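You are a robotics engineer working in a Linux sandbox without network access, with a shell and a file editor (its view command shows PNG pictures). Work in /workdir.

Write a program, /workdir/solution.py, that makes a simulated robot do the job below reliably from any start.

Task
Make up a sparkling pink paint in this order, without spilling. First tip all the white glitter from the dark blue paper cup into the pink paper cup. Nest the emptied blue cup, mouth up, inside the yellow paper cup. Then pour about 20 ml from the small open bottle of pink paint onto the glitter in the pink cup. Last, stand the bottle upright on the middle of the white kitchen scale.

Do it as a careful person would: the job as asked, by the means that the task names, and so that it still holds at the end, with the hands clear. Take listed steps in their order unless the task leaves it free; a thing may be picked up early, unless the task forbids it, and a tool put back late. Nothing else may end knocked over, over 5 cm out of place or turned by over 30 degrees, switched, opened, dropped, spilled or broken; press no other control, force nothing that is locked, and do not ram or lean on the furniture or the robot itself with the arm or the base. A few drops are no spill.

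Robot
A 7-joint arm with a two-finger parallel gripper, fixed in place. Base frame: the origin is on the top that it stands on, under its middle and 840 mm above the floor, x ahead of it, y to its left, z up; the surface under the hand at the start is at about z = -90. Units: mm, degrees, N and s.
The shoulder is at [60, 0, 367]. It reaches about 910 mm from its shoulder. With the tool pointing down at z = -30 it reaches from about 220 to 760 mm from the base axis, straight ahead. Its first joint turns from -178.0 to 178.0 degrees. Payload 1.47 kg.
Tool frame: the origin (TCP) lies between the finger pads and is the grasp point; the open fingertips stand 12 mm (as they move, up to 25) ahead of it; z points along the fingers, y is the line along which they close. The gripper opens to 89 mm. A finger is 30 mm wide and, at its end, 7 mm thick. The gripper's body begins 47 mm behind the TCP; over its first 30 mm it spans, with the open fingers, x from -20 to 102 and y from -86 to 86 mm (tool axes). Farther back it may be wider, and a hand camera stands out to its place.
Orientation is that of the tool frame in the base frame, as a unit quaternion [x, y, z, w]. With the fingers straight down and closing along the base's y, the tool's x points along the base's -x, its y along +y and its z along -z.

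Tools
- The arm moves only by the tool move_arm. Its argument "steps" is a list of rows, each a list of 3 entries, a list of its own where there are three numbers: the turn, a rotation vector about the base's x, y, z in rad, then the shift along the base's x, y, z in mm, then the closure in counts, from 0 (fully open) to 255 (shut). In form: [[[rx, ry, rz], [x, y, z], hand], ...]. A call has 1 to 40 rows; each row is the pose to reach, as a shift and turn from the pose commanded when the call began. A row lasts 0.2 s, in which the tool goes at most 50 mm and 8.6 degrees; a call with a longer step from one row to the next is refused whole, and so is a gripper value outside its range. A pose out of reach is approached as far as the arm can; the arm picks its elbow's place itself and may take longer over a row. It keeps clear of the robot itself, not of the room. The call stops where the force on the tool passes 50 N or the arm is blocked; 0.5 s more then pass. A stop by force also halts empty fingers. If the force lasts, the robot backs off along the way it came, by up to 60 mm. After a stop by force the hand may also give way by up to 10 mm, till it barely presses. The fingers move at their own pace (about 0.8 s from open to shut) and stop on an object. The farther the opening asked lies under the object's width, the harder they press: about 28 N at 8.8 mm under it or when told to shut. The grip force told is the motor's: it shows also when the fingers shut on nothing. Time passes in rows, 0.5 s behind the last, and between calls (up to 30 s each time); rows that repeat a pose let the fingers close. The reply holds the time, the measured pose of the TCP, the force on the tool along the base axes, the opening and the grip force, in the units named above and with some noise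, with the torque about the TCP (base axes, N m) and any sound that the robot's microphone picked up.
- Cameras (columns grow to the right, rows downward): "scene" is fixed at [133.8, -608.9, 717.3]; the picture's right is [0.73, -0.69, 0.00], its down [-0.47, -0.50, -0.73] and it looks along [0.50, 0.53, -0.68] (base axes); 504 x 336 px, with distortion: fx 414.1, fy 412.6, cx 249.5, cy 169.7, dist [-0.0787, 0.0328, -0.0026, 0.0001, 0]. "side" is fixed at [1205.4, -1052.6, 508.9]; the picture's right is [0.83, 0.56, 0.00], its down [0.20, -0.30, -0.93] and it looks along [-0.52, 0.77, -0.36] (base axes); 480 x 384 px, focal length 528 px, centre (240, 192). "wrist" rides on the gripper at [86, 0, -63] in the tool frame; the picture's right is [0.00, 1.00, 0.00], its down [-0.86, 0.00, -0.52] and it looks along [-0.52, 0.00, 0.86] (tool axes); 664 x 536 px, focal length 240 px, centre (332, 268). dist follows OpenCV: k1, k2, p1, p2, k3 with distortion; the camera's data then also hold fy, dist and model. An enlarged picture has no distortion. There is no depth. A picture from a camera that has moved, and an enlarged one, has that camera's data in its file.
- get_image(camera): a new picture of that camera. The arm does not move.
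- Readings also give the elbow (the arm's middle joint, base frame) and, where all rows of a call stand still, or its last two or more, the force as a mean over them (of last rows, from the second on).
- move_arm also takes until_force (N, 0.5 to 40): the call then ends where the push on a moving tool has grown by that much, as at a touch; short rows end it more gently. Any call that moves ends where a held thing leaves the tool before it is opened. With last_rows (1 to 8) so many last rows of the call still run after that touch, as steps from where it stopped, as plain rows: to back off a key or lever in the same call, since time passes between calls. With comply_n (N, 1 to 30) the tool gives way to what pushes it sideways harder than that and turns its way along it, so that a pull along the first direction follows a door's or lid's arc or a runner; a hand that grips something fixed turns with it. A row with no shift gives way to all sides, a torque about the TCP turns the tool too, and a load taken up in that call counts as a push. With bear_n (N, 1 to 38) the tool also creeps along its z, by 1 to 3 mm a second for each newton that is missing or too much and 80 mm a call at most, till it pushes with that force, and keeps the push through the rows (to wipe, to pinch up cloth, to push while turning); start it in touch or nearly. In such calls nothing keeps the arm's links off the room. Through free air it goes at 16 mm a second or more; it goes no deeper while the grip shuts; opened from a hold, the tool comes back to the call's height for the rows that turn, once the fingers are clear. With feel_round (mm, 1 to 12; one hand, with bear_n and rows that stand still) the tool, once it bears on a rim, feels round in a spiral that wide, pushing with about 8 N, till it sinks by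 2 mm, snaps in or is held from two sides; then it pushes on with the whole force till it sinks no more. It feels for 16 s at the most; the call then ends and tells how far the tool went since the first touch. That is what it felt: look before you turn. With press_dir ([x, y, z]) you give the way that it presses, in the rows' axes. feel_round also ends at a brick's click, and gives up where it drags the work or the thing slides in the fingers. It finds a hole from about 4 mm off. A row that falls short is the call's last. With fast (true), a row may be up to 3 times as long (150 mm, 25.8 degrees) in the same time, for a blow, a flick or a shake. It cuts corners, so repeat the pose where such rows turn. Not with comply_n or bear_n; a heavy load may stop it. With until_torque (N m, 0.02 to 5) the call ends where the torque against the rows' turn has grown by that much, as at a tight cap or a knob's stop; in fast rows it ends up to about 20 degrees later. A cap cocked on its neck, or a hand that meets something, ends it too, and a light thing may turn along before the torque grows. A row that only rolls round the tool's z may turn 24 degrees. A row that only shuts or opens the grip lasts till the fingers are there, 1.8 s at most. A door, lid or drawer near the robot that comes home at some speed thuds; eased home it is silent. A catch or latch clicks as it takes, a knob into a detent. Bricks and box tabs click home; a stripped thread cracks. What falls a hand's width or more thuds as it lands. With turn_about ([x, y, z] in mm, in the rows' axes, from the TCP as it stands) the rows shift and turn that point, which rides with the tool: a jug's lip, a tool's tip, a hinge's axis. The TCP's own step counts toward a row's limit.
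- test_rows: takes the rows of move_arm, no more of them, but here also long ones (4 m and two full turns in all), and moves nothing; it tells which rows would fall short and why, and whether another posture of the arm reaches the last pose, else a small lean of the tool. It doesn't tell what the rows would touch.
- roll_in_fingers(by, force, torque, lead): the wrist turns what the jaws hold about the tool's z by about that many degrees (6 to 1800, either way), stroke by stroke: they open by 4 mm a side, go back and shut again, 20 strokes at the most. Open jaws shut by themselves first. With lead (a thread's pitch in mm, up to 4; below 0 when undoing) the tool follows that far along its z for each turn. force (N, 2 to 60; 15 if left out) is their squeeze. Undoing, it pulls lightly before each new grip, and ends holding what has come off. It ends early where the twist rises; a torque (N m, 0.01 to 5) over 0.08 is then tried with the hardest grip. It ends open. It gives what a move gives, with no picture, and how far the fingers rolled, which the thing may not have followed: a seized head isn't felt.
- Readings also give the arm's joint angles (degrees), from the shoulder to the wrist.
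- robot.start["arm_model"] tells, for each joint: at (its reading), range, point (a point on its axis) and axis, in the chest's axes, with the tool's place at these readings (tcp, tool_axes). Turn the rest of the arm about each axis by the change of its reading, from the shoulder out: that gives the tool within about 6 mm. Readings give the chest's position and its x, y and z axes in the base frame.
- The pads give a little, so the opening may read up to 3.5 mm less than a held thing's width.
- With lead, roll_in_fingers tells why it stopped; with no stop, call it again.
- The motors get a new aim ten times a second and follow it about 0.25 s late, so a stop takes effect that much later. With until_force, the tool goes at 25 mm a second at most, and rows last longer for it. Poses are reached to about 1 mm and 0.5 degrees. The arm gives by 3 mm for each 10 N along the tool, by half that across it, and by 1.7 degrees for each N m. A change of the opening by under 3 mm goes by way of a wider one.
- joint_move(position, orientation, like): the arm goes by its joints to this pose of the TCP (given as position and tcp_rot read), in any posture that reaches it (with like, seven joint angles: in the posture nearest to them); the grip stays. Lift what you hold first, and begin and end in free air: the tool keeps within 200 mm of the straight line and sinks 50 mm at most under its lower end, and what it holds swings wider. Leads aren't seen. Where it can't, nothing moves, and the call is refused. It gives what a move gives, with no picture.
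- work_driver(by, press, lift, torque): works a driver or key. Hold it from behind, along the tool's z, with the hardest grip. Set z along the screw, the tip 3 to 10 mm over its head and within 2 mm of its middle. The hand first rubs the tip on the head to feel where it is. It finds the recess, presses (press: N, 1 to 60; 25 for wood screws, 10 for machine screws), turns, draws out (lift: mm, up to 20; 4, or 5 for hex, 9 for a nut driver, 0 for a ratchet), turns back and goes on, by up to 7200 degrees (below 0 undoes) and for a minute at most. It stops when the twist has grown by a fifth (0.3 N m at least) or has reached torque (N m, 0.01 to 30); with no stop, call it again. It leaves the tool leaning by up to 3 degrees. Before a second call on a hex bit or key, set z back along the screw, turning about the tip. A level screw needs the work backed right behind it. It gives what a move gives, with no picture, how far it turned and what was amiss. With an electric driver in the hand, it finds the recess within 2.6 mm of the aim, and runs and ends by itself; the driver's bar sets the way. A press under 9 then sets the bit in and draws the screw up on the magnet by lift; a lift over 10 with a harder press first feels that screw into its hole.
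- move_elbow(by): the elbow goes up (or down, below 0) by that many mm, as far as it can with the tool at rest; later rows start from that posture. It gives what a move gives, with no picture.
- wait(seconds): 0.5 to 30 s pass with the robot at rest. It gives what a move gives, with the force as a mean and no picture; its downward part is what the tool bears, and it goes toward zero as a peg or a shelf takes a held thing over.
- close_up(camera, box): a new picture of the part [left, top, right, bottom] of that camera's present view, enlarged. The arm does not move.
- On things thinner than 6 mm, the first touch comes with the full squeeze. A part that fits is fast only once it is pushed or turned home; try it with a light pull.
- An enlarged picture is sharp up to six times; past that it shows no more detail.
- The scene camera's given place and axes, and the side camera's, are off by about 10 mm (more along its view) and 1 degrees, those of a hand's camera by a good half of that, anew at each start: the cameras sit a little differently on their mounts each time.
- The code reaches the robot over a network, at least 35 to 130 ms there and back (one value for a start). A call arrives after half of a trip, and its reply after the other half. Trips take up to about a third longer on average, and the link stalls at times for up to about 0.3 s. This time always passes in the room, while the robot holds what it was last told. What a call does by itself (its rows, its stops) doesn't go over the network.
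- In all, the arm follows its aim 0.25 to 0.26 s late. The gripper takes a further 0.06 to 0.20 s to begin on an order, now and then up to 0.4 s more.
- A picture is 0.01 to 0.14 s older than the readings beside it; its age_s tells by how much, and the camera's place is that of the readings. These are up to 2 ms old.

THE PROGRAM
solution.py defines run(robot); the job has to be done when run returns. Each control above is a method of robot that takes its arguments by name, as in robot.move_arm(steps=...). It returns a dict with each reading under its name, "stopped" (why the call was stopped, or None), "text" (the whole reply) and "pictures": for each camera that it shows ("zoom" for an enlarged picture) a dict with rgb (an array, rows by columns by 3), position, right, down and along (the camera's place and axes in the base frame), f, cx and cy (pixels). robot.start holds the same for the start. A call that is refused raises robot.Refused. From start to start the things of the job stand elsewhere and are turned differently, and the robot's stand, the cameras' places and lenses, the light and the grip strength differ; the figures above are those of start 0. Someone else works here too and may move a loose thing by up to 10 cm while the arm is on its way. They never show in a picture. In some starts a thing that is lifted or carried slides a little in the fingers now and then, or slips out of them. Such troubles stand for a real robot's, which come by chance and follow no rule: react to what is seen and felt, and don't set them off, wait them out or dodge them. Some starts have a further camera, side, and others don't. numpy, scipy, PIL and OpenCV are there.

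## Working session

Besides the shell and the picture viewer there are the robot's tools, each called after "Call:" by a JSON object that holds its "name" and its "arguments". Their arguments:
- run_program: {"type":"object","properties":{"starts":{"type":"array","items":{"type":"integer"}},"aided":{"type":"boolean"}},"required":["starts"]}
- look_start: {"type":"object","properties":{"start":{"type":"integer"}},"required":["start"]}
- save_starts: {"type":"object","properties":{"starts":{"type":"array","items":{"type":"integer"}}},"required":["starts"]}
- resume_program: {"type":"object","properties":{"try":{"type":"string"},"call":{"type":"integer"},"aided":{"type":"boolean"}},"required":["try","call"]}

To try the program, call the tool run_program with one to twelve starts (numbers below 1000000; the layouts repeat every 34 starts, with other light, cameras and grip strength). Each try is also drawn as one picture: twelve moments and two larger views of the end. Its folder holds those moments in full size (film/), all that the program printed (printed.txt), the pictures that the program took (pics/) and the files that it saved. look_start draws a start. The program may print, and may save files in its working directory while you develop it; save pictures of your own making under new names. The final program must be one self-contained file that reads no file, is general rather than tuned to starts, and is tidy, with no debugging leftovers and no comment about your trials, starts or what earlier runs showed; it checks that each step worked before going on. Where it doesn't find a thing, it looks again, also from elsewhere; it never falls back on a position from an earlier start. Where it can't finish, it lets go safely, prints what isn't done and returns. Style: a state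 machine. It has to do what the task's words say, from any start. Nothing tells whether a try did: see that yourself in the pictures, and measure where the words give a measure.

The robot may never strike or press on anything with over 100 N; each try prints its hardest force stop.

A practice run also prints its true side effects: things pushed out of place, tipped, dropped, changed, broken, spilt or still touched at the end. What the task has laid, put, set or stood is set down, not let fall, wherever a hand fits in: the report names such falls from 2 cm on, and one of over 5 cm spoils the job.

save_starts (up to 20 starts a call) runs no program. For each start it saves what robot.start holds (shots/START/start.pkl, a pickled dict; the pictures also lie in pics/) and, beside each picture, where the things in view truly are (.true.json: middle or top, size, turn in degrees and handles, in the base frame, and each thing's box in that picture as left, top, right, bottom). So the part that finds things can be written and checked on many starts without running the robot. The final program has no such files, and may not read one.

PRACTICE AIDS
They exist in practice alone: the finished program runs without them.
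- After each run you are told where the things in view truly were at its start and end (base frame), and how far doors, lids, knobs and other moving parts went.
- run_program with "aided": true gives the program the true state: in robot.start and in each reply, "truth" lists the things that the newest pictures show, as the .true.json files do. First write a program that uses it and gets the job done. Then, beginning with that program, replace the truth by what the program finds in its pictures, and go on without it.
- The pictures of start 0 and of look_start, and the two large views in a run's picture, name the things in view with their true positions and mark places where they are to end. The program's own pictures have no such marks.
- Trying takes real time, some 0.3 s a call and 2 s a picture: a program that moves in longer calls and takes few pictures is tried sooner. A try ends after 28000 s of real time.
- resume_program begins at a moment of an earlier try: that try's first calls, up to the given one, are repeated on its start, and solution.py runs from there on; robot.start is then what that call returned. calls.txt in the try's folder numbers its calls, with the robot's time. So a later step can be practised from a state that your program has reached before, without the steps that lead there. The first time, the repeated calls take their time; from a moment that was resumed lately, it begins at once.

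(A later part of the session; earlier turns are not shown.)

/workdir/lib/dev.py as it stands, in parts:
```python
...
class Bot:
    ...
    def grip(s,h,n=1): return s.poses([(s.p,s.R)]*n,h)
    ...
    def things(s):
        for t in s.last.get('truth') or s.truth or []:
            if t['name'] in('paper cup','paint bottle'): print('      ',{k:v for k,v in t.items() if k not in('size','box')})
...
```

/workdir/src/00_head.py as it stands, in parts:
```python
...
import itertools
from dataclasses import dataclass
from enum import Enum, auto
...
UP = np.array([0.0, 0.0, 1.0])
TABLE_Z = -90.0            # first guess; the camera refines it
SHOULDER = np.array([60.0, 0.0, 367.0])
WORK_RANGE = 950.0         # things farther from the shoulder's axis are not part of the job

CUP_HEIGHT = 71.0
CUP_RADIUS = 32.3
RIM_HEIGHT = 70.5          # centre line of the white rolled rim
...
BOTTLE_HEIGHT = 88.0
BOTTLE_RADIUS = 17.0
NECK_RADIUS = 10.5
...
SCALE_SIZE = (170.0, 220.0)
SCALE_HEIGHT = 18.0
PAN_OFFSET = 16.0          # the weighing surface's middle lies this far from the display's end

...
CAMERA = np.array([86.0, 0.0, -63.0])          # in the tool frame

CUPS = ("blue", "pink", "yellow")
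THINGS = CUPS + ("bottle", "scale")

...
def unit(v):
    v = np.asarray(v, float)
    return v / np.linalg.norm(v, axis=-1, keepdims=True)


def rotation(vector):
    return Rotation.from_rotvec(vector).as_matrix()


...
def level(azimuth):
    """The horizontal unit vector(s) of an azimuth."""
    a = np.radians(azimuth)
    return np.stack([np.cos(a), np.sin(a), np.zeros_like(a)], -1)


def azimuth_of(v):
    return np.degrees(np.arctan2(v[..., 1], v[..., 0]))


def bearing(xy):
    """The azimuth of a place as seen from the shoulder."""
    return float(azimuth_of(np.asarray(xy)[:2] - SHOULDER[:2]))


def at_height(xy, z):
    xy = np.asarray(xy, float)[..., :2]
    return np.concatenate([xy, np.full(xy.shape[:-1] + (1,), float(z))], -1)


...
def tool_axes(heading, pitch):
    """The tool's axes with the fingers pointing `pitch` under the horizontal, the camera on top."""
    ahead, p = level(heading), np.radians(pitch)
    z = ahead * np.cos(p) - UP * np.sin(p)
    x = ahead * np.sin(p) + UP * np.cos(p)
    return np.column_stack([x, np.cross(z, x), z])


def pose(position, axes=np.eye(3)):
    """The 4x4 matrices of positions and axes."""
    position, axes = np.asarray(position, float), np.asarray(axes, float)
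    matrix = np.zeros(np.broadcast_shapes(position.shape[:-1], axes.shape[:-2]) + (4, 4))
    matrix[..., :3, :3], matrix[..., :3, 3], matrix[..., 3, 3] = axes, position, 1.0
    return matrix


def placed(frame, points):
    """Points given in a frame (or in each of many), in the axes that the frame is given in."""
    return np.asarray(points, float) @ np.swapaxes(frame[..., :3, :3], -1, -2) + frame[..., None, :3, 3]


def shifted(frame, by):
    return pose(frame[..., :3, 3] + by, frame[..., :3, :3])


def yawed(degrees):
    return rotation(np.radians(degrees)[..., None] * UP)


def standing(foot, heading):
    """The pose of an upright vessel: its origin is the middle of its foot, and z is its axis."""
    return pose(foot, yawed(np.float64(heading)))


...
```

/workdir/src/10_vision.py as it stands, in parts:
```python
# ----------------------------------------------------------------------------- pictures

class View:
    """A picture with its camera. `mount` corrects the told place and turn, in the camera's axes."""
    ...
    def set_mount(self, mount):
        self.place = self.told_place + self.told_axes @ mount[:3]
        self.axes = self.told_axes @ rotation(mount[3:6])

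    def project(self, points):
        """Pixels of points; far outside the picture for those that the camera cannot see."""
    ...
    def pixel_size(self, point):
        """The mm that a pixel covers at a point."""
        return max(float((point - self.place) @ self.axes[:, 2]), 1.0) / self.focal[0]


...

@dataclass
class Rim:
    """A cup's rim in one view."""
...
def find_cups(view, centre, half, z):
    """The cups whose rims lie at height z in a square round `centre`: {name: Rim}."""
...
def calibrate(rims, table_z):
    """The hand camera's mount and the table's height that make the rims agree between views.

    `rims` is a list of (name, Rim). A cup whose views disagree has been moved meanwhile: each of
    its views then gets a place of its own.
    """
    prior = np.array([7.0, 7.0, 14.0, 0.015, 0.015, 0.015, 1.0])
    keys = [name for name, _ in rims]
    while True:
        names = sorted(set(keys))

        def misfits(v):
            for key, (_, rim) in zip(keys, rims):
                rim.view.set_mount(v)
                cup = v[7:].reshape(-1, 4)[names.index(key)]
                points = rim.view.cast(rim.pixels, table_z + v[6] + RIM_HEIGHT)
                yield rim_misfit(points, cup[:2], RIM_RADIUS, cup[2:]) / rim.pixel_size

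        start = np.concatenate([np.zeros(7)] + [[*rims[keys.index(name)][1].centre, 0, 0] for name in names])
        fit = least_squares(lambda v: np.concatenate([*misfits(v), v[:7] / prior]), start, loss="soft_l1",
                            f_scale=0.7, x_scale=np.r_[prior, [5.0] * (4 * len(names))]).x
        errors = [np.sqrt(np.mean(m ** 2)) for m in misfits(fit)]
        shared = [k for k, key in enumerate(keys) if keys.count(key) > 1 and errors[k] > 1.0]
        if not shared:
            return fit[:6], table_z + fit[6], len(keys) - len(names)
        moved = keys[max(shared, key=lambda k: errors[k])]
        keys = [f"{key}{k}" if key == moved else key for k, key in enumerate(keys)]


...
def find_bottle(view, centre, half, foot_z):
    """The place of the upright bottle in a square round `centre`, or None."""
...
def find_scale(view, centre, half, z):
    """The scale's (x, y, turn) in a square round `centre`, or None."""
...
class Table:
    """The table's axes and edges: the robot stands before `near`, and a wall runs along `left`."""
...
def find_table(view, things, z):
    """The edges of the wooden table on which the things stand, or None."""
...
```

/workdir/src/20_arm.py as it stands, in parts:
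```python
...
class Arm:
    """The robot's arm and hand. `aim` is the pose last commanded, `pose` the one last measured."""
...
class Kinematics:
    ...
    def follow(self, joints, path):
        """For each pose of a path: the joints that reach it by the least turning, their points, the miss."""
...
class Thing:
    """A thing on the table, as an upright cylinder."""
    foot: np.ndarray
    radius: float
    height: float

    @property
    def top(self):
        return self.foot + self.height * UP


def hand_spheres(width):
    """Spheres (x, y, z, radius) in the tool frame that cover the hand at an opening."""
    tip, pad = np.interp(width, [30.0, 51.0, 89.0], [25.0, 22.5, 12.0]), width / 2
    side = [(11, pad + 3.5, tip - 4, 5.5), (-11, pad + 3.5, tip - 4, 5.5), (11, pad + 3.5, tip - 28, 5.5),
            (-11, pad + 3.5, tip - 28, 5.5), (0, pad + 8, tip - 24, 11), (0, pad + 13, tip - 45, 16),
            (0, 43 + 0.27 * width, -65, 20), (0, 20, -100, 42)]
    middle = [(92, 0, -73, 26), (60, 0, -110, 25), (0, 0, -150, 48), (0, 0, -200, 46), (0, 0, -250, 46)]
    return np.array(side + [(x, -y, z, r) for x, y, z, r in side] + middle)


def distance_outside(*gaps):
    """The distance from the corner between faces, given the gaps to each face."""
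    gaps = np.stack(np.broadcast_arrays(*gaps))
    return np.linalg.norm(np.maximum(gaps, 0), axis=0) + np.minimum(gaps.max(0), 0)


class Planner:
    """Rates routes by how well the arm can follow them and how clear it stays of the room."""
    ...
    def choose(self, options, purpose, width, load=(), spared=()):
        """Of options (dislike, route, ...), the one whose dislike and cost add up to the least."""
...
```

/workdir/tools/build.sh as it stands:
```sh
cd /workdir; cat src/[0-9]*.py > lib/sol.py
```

```bash
cd /workdir; cat > src/15_room.py <<'EOF'

# ----------------------------------------------------------------------------- what is known of the room

@dataclass
class Thing:
    """A thing on the table, as an upright cylinder."""
    foot: np.ndarray
    radius: float
    height: float

    @property
    def top(self):
        return self.foot + self.height * UP


class Room:
    """The table and the standing things, as the hand camera last saw them."""

    def __init__(self, robot):
        self.robot, self.mount = robot, np.zeros(6)
        self.table_z, self.table, self.things = TABLE_Z, None, {}

    def view(self):
        return View(self.robot.get_image(camera="wrist")["pictures"]["wrist"], self.mount)

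    def enlarged(self, view, centre, half):
        """An enlarged view of what lies within `half` of a point."""
        size = np.array(view.rgb.shape[1::-1])
        span = np.minimum(size * half / view.pixel_size(centre) / size[1], size / 2)
        middle = np.clip(view.project(centre), span, size - span)
        box = [int(round(edge)) for edge in (*(middle - span), *(middle + span))]
        return View(self.robot.close_up(camera="wrist", box=box)["pictures"]["zoom"], self.mount)

    def find(self, view, name, centre, half, foot_z):
        """A thing in a square round `centre`, or None. The scale's foot is under its pan's middle."""
        if name in CUPS:
            rim = find_cups(view, centre, half, foot_z + RIM_HEIGHT).get(name)
            return rim and Thing(at_height(rim.centre, foot_z), CUP_RADIUS, CUP_HEIGHT)
        if name == "bottle":
            place = find_bottle(view, centre, half, foot_z)
            return None if place is None else Thing(at_height(place, foot_z), BOTTLE_RADIUS, BOTTLE_HEIGHT)
        scale = find_scale(view, centre, half, foot_z + SCALE_HEIGHT)
        return None if scale is None else Thing(at_height(scale, foot_z) + PAN_OFFSET * level(scale[2] + 90.0),
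                                                SCALE_SIZE[1] / 2 + PAN_OFFSET, SCALE_HEIGHT)

    def discover(self, view):
        """Searches the whole view for the things that are not known yet, and for the table."""
        for name in THINGS:
            thing = self.things.get(name) or self.find(view, name, view.place, SEARCH_RANGE, self.table_z)
            if thing:
                self.things[name] = thing

    def update(self, view, names=THINGS):
        """Looks for known things near their last places; returns the names of those seen."""
        found = {name: self.find(view, name, thing.foot, MOVE_RANGE, thing.foot[2])
                 for name, thing in self.things.items() if name in names}
        found = {name: thing for name, thing in found.items() if thing}
        self.things.update(found)
        return set(found)

    def measure_table(self, views):
        feet = np.array([thing.foot for thing in self.things.values()])
        tables = [astuple(table) for table in (find_table(view, feet, self.table_z) for view in views) if table]
        self.table = Table(*np.median(tables, 0)) if tables else None

    def calibrate(self, views):
        """Corrects the camera's mount and the table's height from the cups' rims in several views."""
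        centre = np.mean([thing.foot for thing in self.things.values()], 0)
        rims = [item for view in views
                for item in find_cups(view, centre, SEARCH_RANGE, self.table_z + RIM_HEIGHT).items()]
        self.mount, self.table_z = calibrate(rims, self.table_z)
        for thing in self.things.values():
            thing.foot[2] = self.table_z
        for view in views:
            view.set_mount(self.mount)


EOF
python - <<'EOF'
import re
a=open('/workdir/src/20_arm.py').read()
i=a.index('@dataclass\nclass Thing'); j=a.index('def hand_spheres')
a=a[:i]+a[j:]
open('/workdir/src/20_arm.py','w').write(a)
h=open('/workdir/src/00_head.py').read()
h=h.replace('from dataclasses import dataclass','from dataclasses import astuple, dataclass')
h=h.replace('''are not part of the job
''','''are not part of the job
SEARCH_RANGE = 550.0       # how far round the camera a picture is searched
MOVE_RANGE = 140.0         # how far from its last place a thing is looked for
''').replace('PAN_OFFSET = 16.0          # the weighing surface\'s middle lies this far from the display\'s end','PAN_OFFSET = 18.0          # from the scale\'s middle to its pan\'s, away from the display')
open('/workdir/src/00_head.py','w').write(h)
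v=open('/workdir/src/10_vision.py').read()
v=v.replace("return fit[:6], table_z + fit[6], len(keys) - len(names)","return fit[:6], table_z + fit[6]")
open('/workdir/src/10_vision.py','w').write(v)
EOF
cat > src/30_routes.py <<'EOF'

# ----------------------------------------------------------------------------- routes

@dataclass(frozen=True)
class Vessel:
    """How a vessel is shaped, gripped and poured from."""
    name: str
    outline: tuple         # (height, radius) from the foot to the mouth
    mouth: tuple           # half axes of the held mouth: along the fingers, across them
    grasp_height: float
    closures: tuple        # the fingers' steps as they close on it
    last_tilt: float
    lip_offset: float      # how far past the receiving cup's middle the lip is held
    lip_heights: tuple     # tilts, and the lip's heights over the receiving cup's rim

    @property
    def height(self):
        return self.outline[-1][0]


CUP = Vessel("blue", ((0.0, 22.5), (35.0, 27.0), (CUP_HEIGHT, CUP_RADIUS)), (35.0, 27.0), 64.0,
             (72, 72, 72, 82, 92, 102, 110), 135.0, -8.0, ((0, 45, 70, 90, 110), (100, 72, 42, 26, 18)))
BOTTLE = Vessel("bottle", ((0.0, 17.0), (35.0, 17.0), (65.0, 17.0), (BOTTLE_HEIGHT, NECK_RADIUS)), (10.0, 10.0), 48.0,
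                (130, 130, 130, 150, 170, 200, 200), 105.0, 3.0, ((0, 45, 70, 90, 105), (115, 72, 36, 22, 18)))


@dataclass
class Hold:
    """A vessel in the hand: `grip` is the tool's pose in the vessel's frame."""
    vessel: Vessel
    grip: np.ndarray

    @classmethod
    def planned(cls, vessel, pitch, short=0.0):
        return cls(vessel, pose([-short, 0.0, vessel.grasp_height], tool_axes(0.0, pitch)))

    @property
    def width(self):
        return 2 * np.interp(self.vessel.grasp_height - 25.0, *zip(*self.vessel.outline))

    @property
    def load(self):
        """Points on the vessel, in the tool frame."""
        rings = [radius * level(np.arange(0.0, 360.0, 45.0)) + height * UP for height, radius in self.vessel.outline]
        return placed(np.linalg.inv(self.grip), np.concatenate(rings))

    def upright(self, foot, heading):
        """The tool's pose that stands the vessel on a point."""
        return standing(foot, heading) @ self.grip

    def tipped(self, target, heading, side, lift, tilts):
        """The tool's poses that tilt the vessel toward its `side`, the lip staying over the target.

        The vessel also turns about the vertical, so that the fingers keep their heading.
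        """
        vessel, spout, tilts = self.vessel, level(side), np.asarray(tilts, float)
        axes = rotation(np.radians(tilts)[:, None] * np.cross(UP, spout))
        yaw = heading - azimuth_of(axes @ self.grip[:3, 2])
        axes = yawed(yaw) @ axes
        stretch = np.r_[vessel.mouth, 0.0]
        lip = stretch * unit(stretch * spout) + vessel.height * UP
        height = np.interp(tilts, *vessel.lip_heights) + lift
        lips = target + vessel.lip_offset * level(side + yaw) + height[:, None] * UP
        return pose(lips - axes @ lip, axes) @ self.grip


def headings(place):
    """(dislike, heading) for the headings from which the hand may work at a place."""
    return [((turn / 75.0) ** 2, bearing(place) + turn) for turn in np.arange(-75.0, 76.0, 15.0)]


def overhead(tool, z):
    """The pose straight above `tool` at the height z, or `tool` if that is higher."""
    return shifted(tool, max(z - tool[2, 3], 0.0) * UP)


def look_options(target, distance, turn, pitch, hold):
    """Poses from which the camera sees a point clear of the hand and of what it holds."""
    options = []
    for (_, heading), (side, aside) in itertools.product(headings(target), SIGHT_LINES):
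        for tilt in (0.0,) if hold else (-15.0, 0.0, 15.0):
            axes = hold.upright(target, heading)[:3, :3] if hold else tool_axes(heading, pitch + tilt)
            tool = pose(target - axes @ (CAMERA + distance * unit(side)), axes)
            dislike = ((heading - bearing(target) - turn) / 40.0) ** 2 + (tilt / 15.0) ** 2 + aside
            options.append((dislike, [overhead(tool, target[2] + (100.0 if hold else 55.0))]))
    return options


def grasp_options(vessel, foot, pitch):
    """Ways to come at a standing vessel; at the end of its reach the hand stays a little short."""
    options = []
    for (dislike, heading), short in itertools.product(headings(foot), (0.0, 5.0, 10.0, 15.0)):
        hold = Hold.planned(vessel, pitch, short)
        tool = hold.upright(foot, heading)
        route = [tool @ pose([0.0, 0.0, -APPROACH]), tool, shifted(tool, LIFT * UP)]
        options.append((dislike + (short / 6.0) ** 2, route, hold, heading))
    return options


def pour_options(hold, target):
    options = []
    for (dislike, heading), side, lift in itertools.product(headings(target), (-60, -45, -30, 30, 45, 60), (0, 7, 15)):
        way = (heading, float(side), float(lift))
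        route = hold.tipped(target, *way, np.linspace(0.0, hold.vessel.last_tilt, 13))
        options.append((dislike + 0.3 * (abs(side) != 45) + (lift / 10.0) ** 2, list(route), way))
    return options


def put_options(hold, foot):
    return [(dislike, [hold.upright(foot + rise * UP, heading) for rise in (LIFT * 0.7, 0.0)])
            for dislike, heading in headings(foot)]


EOF
python - <<'EOF'
h=open('/workdir/src/00_head.py').read()
h=h.replace('''
CUPS = ("blue"''','''SIGHT_LINES = (([-0.25, 0.0, 0.97], 0.0), ([-0.3, 0.5, 0.95], 0.7), ([-0.3, -0.5, 0.95], 0.7))   # with dislikes
APPROACH = 70.0            # the last look at a thing is from this far back
LIFT = 120.0               # a vessel is carried this high

CUPS = ("blue"''')
open('/workdir/src/00_head.py','w').write(h)
EOF
cat > tools/t_plan.py <<'EOF'
import sys,json,glob,time; sys.path.insert(0,'/workdir/lib')
import pickle, numpy as np, sol as S
from types import SimpleNamespace as NS
np.set_printoptions(precision=1,suppress=True,linewidth=220)
def truth(s):
    out={}; cups=[]
    for f in sorted(glob.glob(f'shots/{s}/pics/*.true.json')):
        T=json.load(open(f))['things']; c=[t for t in T if t['name']=='paper cup']
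        if len(c)==3: out.update(zip(S.CUPS,[t['centre'][:2] for t in c]))
        for t in T:
            if t['name']=='paint bottle': out['bottle']=t['centre'][:2]
            if t['name']=='kitchen scale pan': out['scale']=t['top'][:2]; out['yaw']=t['yaw']
    return out
if __name__=='__main__':
  for s in map(int,sys.argv[1:]):
    st=pickle.load(open(f'shots/{s}/start.pkl','rb')); T=truth(s)
    if len(T)<6: print(s,'incomplete',list(T)); continue
    robot=NS(start=st); arm=S.Arm(robot); room=S.Room(robot)
    for n in S.THINGS: room.things[n]=S.Thing(S.at_height(T[n],-90),*{'bottle':(17,88),'scale':(128,18)}.get(n,(32.3,71)))
    feet=np.array([t.foot for t in room.things.values()])
    room.table=S.find_table(S.View(st['pictures']['wrist']),feet,-90) or S.Table(T['yaw'],305,205,-510)
    P=S.Planner(arm,room); az=S.bearing(feet.mean(0))
    arm.aim=S.pose(S.SHOULDER*[1,1,0]+520*S.level(az)+150*S.UP,S.tool_axes(az,50))
    j,_,m=P.kinematics.follow(np.radians([[az,0,0,100,0,20,0]]),np.array([[arm.aim]]*8)); arm.joints=j[-1,0]
    print(s,np.array(S.astuple(room.table)),{n:int(np.linalg.norm(t.foot[:2]-[60,0])) for n,t in room.things.items()})
    for V,goal,spare in ((S.CUP,room.things['yellow'].foot+35*S.UP,'yellow'),(S.BOTTLE,room.things['scale'].top+3*S.UP,'scale')):
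        t0=time.time()
        for pitch in (30,37,44,52,60):
            h=S.Hold.planned(V,pitch); line=f'   {V.name} {pitch}:'
            for lab,opts,w,load,sp in (('grasp',S.grasp_options(V,room.things[V.name].foot,pitch),89,(),[V.name]),('pour',S.pour_options(h,room.things['pink'].top),h.width,h.load,[V.name]),('put',S.put_options(h,goal),h.width,(),[V.name,spare])):
                try:
                    r=P.choose(opts,lab,w,load,sp); line+=f' {lab} {r[0]:.1f}'
                    if lab=='grasp': line+=f' (short {-r[2].grip[0,3]:.0f} turn {r[3]-S.bearing(room.things[V.name].foot):.0f})'
                    if lab=='pour': line+=f' (turn {r[2][0]-S.bearing(room.things["pink"].foot):.0f} {r[2][1:]})'
                except S.Trouble: line+=f' {lab} ---'
            print(line)
        print('    %.1fs'%(time.time()-t0)); room.things.pop(V.name)
EOF
sh tools/build.sh; python tools/t_plan.py 0 4 8 16
```

```text
0 [  -0.5  370.   226.  -494. ] {'blue': 827, 'pink': 587, 'yellow': 571, 'bottle': 740, 'scale': 403}
   blue 30: grasp --- pour --- put 0.3
   blue 37: grasp --- pour --- put 0.2
   blue 44: grasp 11.4 (short 15 turn 0) pour --- put 0.0
   blue 52: grasp --- pour --- put 0.0
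   blue 60: grasp --- pour --- put 0.0
    1.7s
   bottle 30: grasp --- pour 2.8 (turn 0 (-45.0, 15.0)) put ---
   bottle 37: grasp 3.5 (short 0 turn 0) pour 2.8 (turn 0 (-45.0, 15.0)) put ---
   bottle 44: grasp 0.2 (short 0 turn 0) pour 3.1 (turn 0 (-45.0, 15.0)) put 3.6
   bottle 52: grasp 0.0 (short 0 turn 0) pour 4.2 (turn 0 (-45.0, 15.0)) put 1.5
   bottle 60: grasp 0.0 (short 0 turn 0) pour 6.3 (turn 0 (-30.0, 0.0)) put 1.1
    1.5s
4 [   0.  305.  205. -510.] {'blue': 578, 'pink': 525, 'yellow': 560, 'bottle': 522, 'scale': 396}
   blue 30: grasp 0.2 (short 0 turn -30) pour 8.2 (turn 45 (-30.0, 15.0)) put 0.0
   blue 37: grasp 0.2 (short 0 turn -30) pour --- put 0.0
   blue 44: grasp 0.0 (short 0 turn 0) pour --- put 0.0
   blue 52: grasp 0.0 (short 0 turn 0) pour --- put 0.0
   blue 60: grasp 0.0 (short 0 turn 0) pour --- put 0.0
    1.6s
   bottle 30: grasp 1.8 (short 0 turn -60) pour 2.9 (turn 30 (45.0, 15.0)) put 0.6
   bottle 37: grasp 0.4 (short 0 turn -45) pour 2.8 (turn 0 (-45.0, 15.0)) put 0.6
   bottle 44: grasp 0.4 (short 0 turn -45) pour 3.1 (turn 0 (-45.0, 15.0)) put 0.6
   bottle 52: grasp 0.2 (short 0 turn -30) pour 4.2 (turn 15 (-45.0, 15.0)) put 0.6
   bottle 60: grasp 0.0 (short 0 turn -15) pour 5.7 (turn 0 (-45.0, 7.0)) put 0.7
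    1.4s
8 [  -0.3  314.   210.  -502. ] {'blue': 696, 'pink': 547, 'yellow': 379, 'bottle': 552, 'scale': 390}
   blue 30: grasp 0.1 (short 0 turn -15) pour 6.1 (turn -60 (-30.0, 7.0)) put 1.0
   blue 37: grasp 0.0 (short 0 turn 0) pour 9.7 (turn 0 (-30.0, 15.0)) put 1.0
   blue 44: grasp 0.0 (short 0 turn 0) pour --- put 0.6
   blue 52: grasp 0.0 (short 0 turn 0) pour --- put 0.6
   blue 60: grasp 0.0 (short 0 turn 0) pour --- put 0.5
    1.7s
   bottle 30: grasp 3.5 (short 0 turn -45) pour 2.8 (turn -15 (-45.0, 15.0)) put ---
   bottle 37: grasp 0.8 (short 0 turn -60) pour 2.8 (turn 0 (-45.0, 15.0)) put 3.5
   bottle 44: grasp 1.0 (short 0 turn -45) pour 3.1 (turn 0 (-45.0, 15.0)) put 0.6
   bottle 52: grasp 0.6 (short 0 turn -60) pour 4.2 (turn 0 (-45.0, 15.0)) put 0.6
   bottle 60: grasp 0.6 (short 0 turn -60) pour 6.4 (turn 0 (-30.0, 7.0)) put 1.0
    1.6s
16 [  -0.2  310.   338.  -406. ] {'blue': 788, 'pink': 588, 'yellow': 565, 'bottle': 427, 'scale': 348}
   blue 30: grasp 0.0 (short 0 turn 0) pour 2.8 (turn 0 (30.0, 7.0)) put 0.1
   blue 37: grasp 0.0 (short 0 turn 0) pour 7.0 (turn 0 (-30.0, 15.0)) put 0.0
   blue 44: grasp 0.0 (short 0 turn 0) pour --- put 0.0
   blue 52: grasp 0.0 (short 0 turn 0) pour --- put 0.0
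   blue 60: grasp 0.0 (short 0 turn 0) pour --- put 0.5
    2.3s
   bottle 30: grasp 2.9 (short 0 turn -75) pour 2.8 (turn 0 (-45.0, 15.0)) put 3.3
   bottle 37: grasp 0.6 (short 0 turn -60) pour 2.8 (turn 0 (45.0, 15.0)) put 1.5
   bottle 44: grasp 0.6 (short 0 turn -60) pour 3.1 (turn 0 (-45.0, 15.0)) put 1.0
   bottle 52: grasp 0.7 (short 0 turn -60) pour 4.2 (turn 0 (45.0, 15.0)) put 1.0
   bottle 60: grasp 0.5 (short 0 turn -45) pour 6.3 (turn 0 (30.0, 0.0)) put 1.1
    2.1s
```

```bash
cd /workdir; cat > tools/t_geo.py <<'EOF'
import sys; sys.path.insert(0,'/workdir/lib')
import numpy as np, sol as S
np.set_printoptions(precision=0,suppress=True,linewidth=220)
names=['tipU','tipL','padU','padL','brk','link','knuck','body']; names=names+[n+'-' for n in names]+['cam','cambr','fl1','fl2','fl3']
tgt=np.array([600,0,-19.])
for V in (S.CUP,S.BOTTLE):
  for pitch in (30,44,55):
    for side in (30,45,60,75):
        h=S.Hold.planned(V,pitch); tilts=np.arange(0,V.last_tilt+1,15.); P=h.tipped(tgt,0,side,0,tilts)
        sp=S.hand_spheres(h.width); pts=S.placed(P,sp[:,:3])
        tab=pts[...,2]+90-sp[:,3]; cup=S.distance_outside(np.linalg.norm(pts[...,:2]-tgt[:2],axis=-1)-32.3,pts[...,2]+19)-sp[:,3]
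        L=S.placed(P,h.load); lc=S.distance_outside(np.linalg.norm(L[...,:2]-tgt[:2],axis=-1)-32.3,L[...,2]+19)
        i=np.unravel_index(tab.argmin(),tab.shape); j=np.unravel_index(cup.argmin(),cup.shape)
        print(V.name,pitch,side,'table %.0f %s@%.0f'%(tab.min(),names[i[1]],tilts[i[0]]),'| cup %.0f %s@%.0f'%(cup.min(),names[j[1]],tilts[j[0]]),'| load',lc.min(1),'toolpitch',-np.degrees(np.arcsin(P[:,2,2])))
EOF
python tools/t_geo.py; cat runs/005_start6/solution.py | sed -n 1,40p
```

```text
blue 30 30 table 20 cam@135 | cup 15 tipU-@120 | load [29. 26. 34. 46. 44. 38. 28. 22. 20. 19.] toolpitch [30. 43. 54. 62. 64. 59. 49. 37. 24. 10.]
blue 30 45 table 17 cam@135 | cup 11 tipU-@105 | load [29. 25. 31. 43. 41. 35. 25. 19. 17. 17.] toolpitch [30. 40. 48. 52. 51. 46. 38. 28. 16.  5.]
blue 30 60 table 13 cam@135 | cup 6 link-@135 | load [29. 24. 29. 41. 40. 34. 24. 18. 16. 17.] toolpitch [30. 37. 41. 41. 39. 33. 26. 17.  7. -3.]
blue 30 75 table 8 cam@135 | cup -5 link-@120 | load [29. 24. 29. 40. 38. 33. 22. 17. 15. 15.] toolpitch [ 30.  33.  33.  31.  26.  20.  13.   5.  -3. -11.]
blue 44 30 table 2 cam@135 | cup 18 tipU-@105 | load [29. 26. 34. 46. 44. 38. 28. 22. 20. 19.] toolpitch [44. 56. 66. 69. 62. 51. 39. 25. 11. -3.]
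blue 44 45 table 2 cam@135 | cup 12 link-@135 | load [29. 25. 31. 43. 41. 35. 25. 19. 17. 17.] toolpitch [44. 53. 59. 58. 52. 42. 31. 18.  5. -8.]
blue 44 60 table 2 cam@135 | cup 1 link-@135 | load [29. 24. 29. 41. 40. 34. 24. 18. 16. 17.] toolpitch [ 44.  50.  51.  48.  41.  32.  21.  10.  -2. -14.]
blue 44 75 table -22 fl3@135 | cup -10 link-@135 | load [29. 24. 29. 40. 38. 33. 22. 17. 15. 15.] toolpitch [ 44.  46.  44.  39.  31.  21.  11.   0. -11. -21.]
blue 55 30 table -9 cam@135 | cup 12 cam@135 | load [29. 26. 34. 46. 44. 38. 28. 22. 20. 19.] toolpitch [ 55.  67.  73.  69.  57.  44.  30.  16.   1. -13.]
blue 55 45 table -6 cam@135 | cup 7 link-@135 | load [29. 25. 31. 43. 41. 35. 25. 19. 17. 17.] toolpitch [ 55.  64.  66.  60.  50.  37.  24.  10.  -3. -17.]
blue 55 60 table -26 fl3@135 | cup -4 link-@135 | load [29. 24. 29. 41. 40. 34. 24. 18. 16. 17.] toolpitch [ 55.  60.  59.  51.  41.  29.  17.   4.  -9. -22.]
blue 55 75 table -51 fl3@135 | cup -12 link-@135 | load [29. 24. 29. 40. 38. 33. 22. 17. 15. 15.] toolpitch [ 55.  56.  52.  43.  33.  21.   9.  -4. -16. -28.]
bottle 30 30 table 67 tipU-@90 | cup -3 tipU-@75 | load [27. 14.  8. 23. 20. 19. 16. 18.] toolpitch [30. 43. 54. 62. 64. 59. 49. 37.]
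bottle 30 45 table 65 cam@105 | cup -4 tipU-@75 | load [27. 14.  7. 22. 19. 19. 15. 17.] toolpitch [30. 40. 48. 52. 51. 46. 38. 28.]
bottle 30 60 table 61 cam@105 | cup -2 tipU-@75 | load [27. 14.  8. 23. 20. 19. 16. 18.] toolpitch [30. 37. 41. 41. 39. 33. 26. 17.]
bottle 30 75 table 46 knuck-@105 | cup -7 link-@90 | load [27. 14.  8. 23. 20. 19. 16. 18.] toolpitch [30. 33. 33. 31. 26. 20. 13.  5.]
bottle 44 30 table 43 cam@105 | cup -0 tipU-@75 | load [27. 14.  8. 23. 20. 19. 16. 18.] toolpitch [44. 56. 66. 69. 62. 51. 39. 25.]
bottle 44 45 table 45 cam@105 | cup -1 tipU-@75 | load [27. 14.  7. 22. 19. 19. 15. 17.] toolpitch [44. 53. 59. 58. 52. 42. 31. 18.]
bottle 44 60 table 47 cam@105 | cup -2 link-@90 | load [27. 14.  8. 23. 20. 19. 16. 18.] toolpitch [44. 50. 51. 48. 41. 32. 21. 10.]
bottle 44 75 table 40 knuck-@105 | cup -9 link-@90 | load [27. 14.  8. 23. 20. 19. 16. 18.] toolpitch [44. 46. 44. 39. 31. 21. 11.  0.]
bottle 55 30 table 26 cam@105 | cup 4 tipU-@60 | load [27. 14.  8. 23. 20. 19. 16. 18.] toolpitch [55. 67. 73. 69. 57. 44. 30. 16.]
bottle 55 45 table 31 cam@105 | cup 3 tipU-@60 | load [27. 14.  7. 22. 19. 19. 15. 17.] toolpitch [55. 64. 66. 60. 50. 37. 24. 10.]
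bottle 55 60 table 38 cam@105 | cup -4 link-@90 | load [27. 14.  8. 23. 20. 19. 16. 18.] toolpitch [55. 60. 59. 51. 41. 29. 17.  4.]
bottle 55 75 table 36 knuck-@105 | cup -10 link-@90 | load [27. 14.  8. 23. 20. 19. 16. 18.] toolpitch [55. 56. 52. 43. 33. 21.  9. -4.]
import sys; sys.path.insert(0,'/workdir/lib')
from dev import *
def run(robot):
    b=Bot(robot)
    T=robot.start['truth']; cups=[np.array(t['centre']) for t in T if t['name']=='paper cup']; blue,pink,yel=cups
    az=np.degrees(np.arctan2(blue[1],blue[0]-60))
    b.jm([blue[0],blue[1],150],tool(az,90),like=[az,0,0,100,0,70,0]); b.say('over')
    R=tool(az,35); g=np.array([blue[0],blue[1],-30.])
    b.go(g-R[:,2]*90,R); b.say('pre')
    b.go(g,v=15); b.say('at')
    for h in [80,107]:
        b.grip(h,3); b.say(f'h{h}')
    b.go(g+[0,0,110],v=15); b.say('lift'); b.pic('wrist','a0'); b.things()
    psi=-45; d=np.array([np.cos(np.radians(az+psi)),np.sin(np.radians(az+psi)),0]); d_t=R.T@d; lip_t=R.T@(d*29+Z*11)
    def P(phi): 
        h=np.interp(phi,[0,60,90,130],[90,45,18,12])
        return pour_pose(R,lip_t,d_t,phi,30,[pink[0],pink[1],-19+h],10)[:2]
    b.go(*P(0)); b.say('p0'); b.pic('wrist','a1')
    cur=0
    for phi in [60,80,90,100,110,120,130]:
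        b.poses([P(x) for x in np.linspace(cur,phi,int((phi-cur)/3)+1)[1:]]); cur=phi; b.say(f'phi{phi}')
        b.pic('wrist',f'w{phi:03d}'); b.zoom('side',pink+[0,0,50],70,f's{phi:03d}')
    b.things()
    b.poses([P(x) for x in np.linspace(cur,0,30)[1:]]); b.say('back'); b.pic('wrist','a2'); b.zoom('wrist',b.p,50,'a3')
    R2=tool(20,35); b.go([yel[0],yel[1],60],R2); b.say('oy'); b.pic('wrist','a4')
    b.go([yel[0],yel[1],10]); b.say('oy')
    b.go([yel[0],yel[1],-20],v=3,until_force=3); b.say('touch'); b.zoom('side',b.p,70,'n0'); b.things()
    b.grip(60,3); b.zoom('side',b.p,70,'n1');b.things()
    b.go(b.p+[0,0,80]); b.pic('wrist','a5'); b.things()
    b.go([pink[0]-20,pink[1],60],tool(0,60)); b.pic('wrist','a6'); b.zoom('wrist',pink,50,'a7')
```

```bash
cd /workdir; cat > tools/t_list.py <<'EOF'
import sys; sys.path.insert(0,'/workdir/tools')
from t_plan import *
for s in range(24):
    T=truth(s); print(s,{n:(int(np.linalg.norm(np.array(T[n])-[60,0])),int(np.linalg.norm(T[n]))) for n in S.THINGS if n in T})
EOF
python tools/t_list.py
```

```text
0 {'blue': (827, 880), 'pink': (587, 644), 'yellow': (571, 630), 'bottle': (740, 796), 'scale': (403, 462)}
1 {'blue': (517, 539), 'pink': (653, 690), 'yellow': (632, 682), 'bottle': (417, 421), 'scale': (366, 408)}
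2 {'blue': (681, 737), 'pink': (736, 795), 'yellow': (564, 624), 'bottle': (593, 643), 'scale': (416, 474)}
3 {'blue': (638, 682), 'pink': (647, 698), 'yellow': (564, 599), 'bottle': (689, 743), 'scale': (459, 505)}
4 {'blue': (578, 631), 'pink': (525, 585), 'yellow': (560, 620), 'bottle': (522, 563), 'scale': (396, 450)}
5 {'blue': (570, 616), 'pink': (576, 635), 'yellow': (693, 750), 'bottle': (771, 826), 'scale': (423, 481)}
6 {'blue': (683, 742), 'pink': (566, 626), 'yellow': (570, 629), 'bottle': (628, 681), 'scale': (349, 408)}
7 {'blue': (760, 808), 'pink': (682, 738), 'yellow': (613, 673), 'bottle': (534, 567), 'scale': (408, 460)}
8 {'blue': (696, 744), 'pink': (547, 603), 'yellow': (379, 439), 'bottle': (552, 587), 'scale': (390, 444)}
9 {'blue': (824, 879), 'pink': (572, 632), 'yellow': (458, 514), 'bottle': (554, 599), 'scale': (401, 461)}
10 {'blue': (731, 791), 'pink': (620, 678), 'yellow': (535, 593), 'bottle': (721, 775), 'scale': (404, 463)}
11 {'blue': (821, 875), 'pink': (751, 795), 'yellow': (599, 634), 'bottle': (712, 769), 'scale': (439, 493)}
12 {'blue': (762, 813), 'pink': (607, 654), 'yellow': (547, 576), 'bottle': (558, 617), 'scale': (425, 476)}
13 {'blue': (799, 826), 'pink': (649, 668), 'yellow': (771, 785), 'bottle': (791, 825), 'scale': (483, 505)}
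14 {'blue': (505, 541), 'pink': (655, 672), 'yellow': (659, 658), 'bottle': (636, 670), 'scale': (418, 435)}
15 {'blue': (736, 765), 'pink': (626, 644), 'yellow': (594, 601), 'bottle': (607, 649), 'scale': (497, 523)}
16 {'blue': (788, 843), 'pink': (588, 647), 'yellow': (565, 619), 'bottle': (427, 475), 'scale': (348, 408)}
17 {'blue': (740, 763), 'pink': (676, 689), 'yellow': (772, 782), 'bottle': (770, 799), 'scale': (458, 462)}
18 {'blue': (712, 769), 'pink': (629, 689), 'yellow': (497, 555), 'bottle': (532, 590), 'scale': (351, 410)}
19 {'blue': (720, 770), 'pink': (653, 712), 'yellow': (595, 655), 'bottle': (813, 866), 'scale': (435, 493)}
20 {'blue': (747, 794), 'pink': (723, 781), 'yellow': (624, 684), 'bottle': (557, 603), 'scale': (434, 489)}
21 {'blue': (799, 819), 'pink': (586, 621), 'yellow': (659, 708), 'bottle': (651, 673), 'scale': (417, 455)}
22 {'blue': (597, 644), 'pink': (699, 758), 'yellow': (728, 788), 'bottle': (538, 590), 'scale': (416, 474)}
23 {'blue': (819, 869), 'pink': (619, 663), 'yellow': (519, 561), 'bottle': (388, 444), 'scale': (375, 410)}
```

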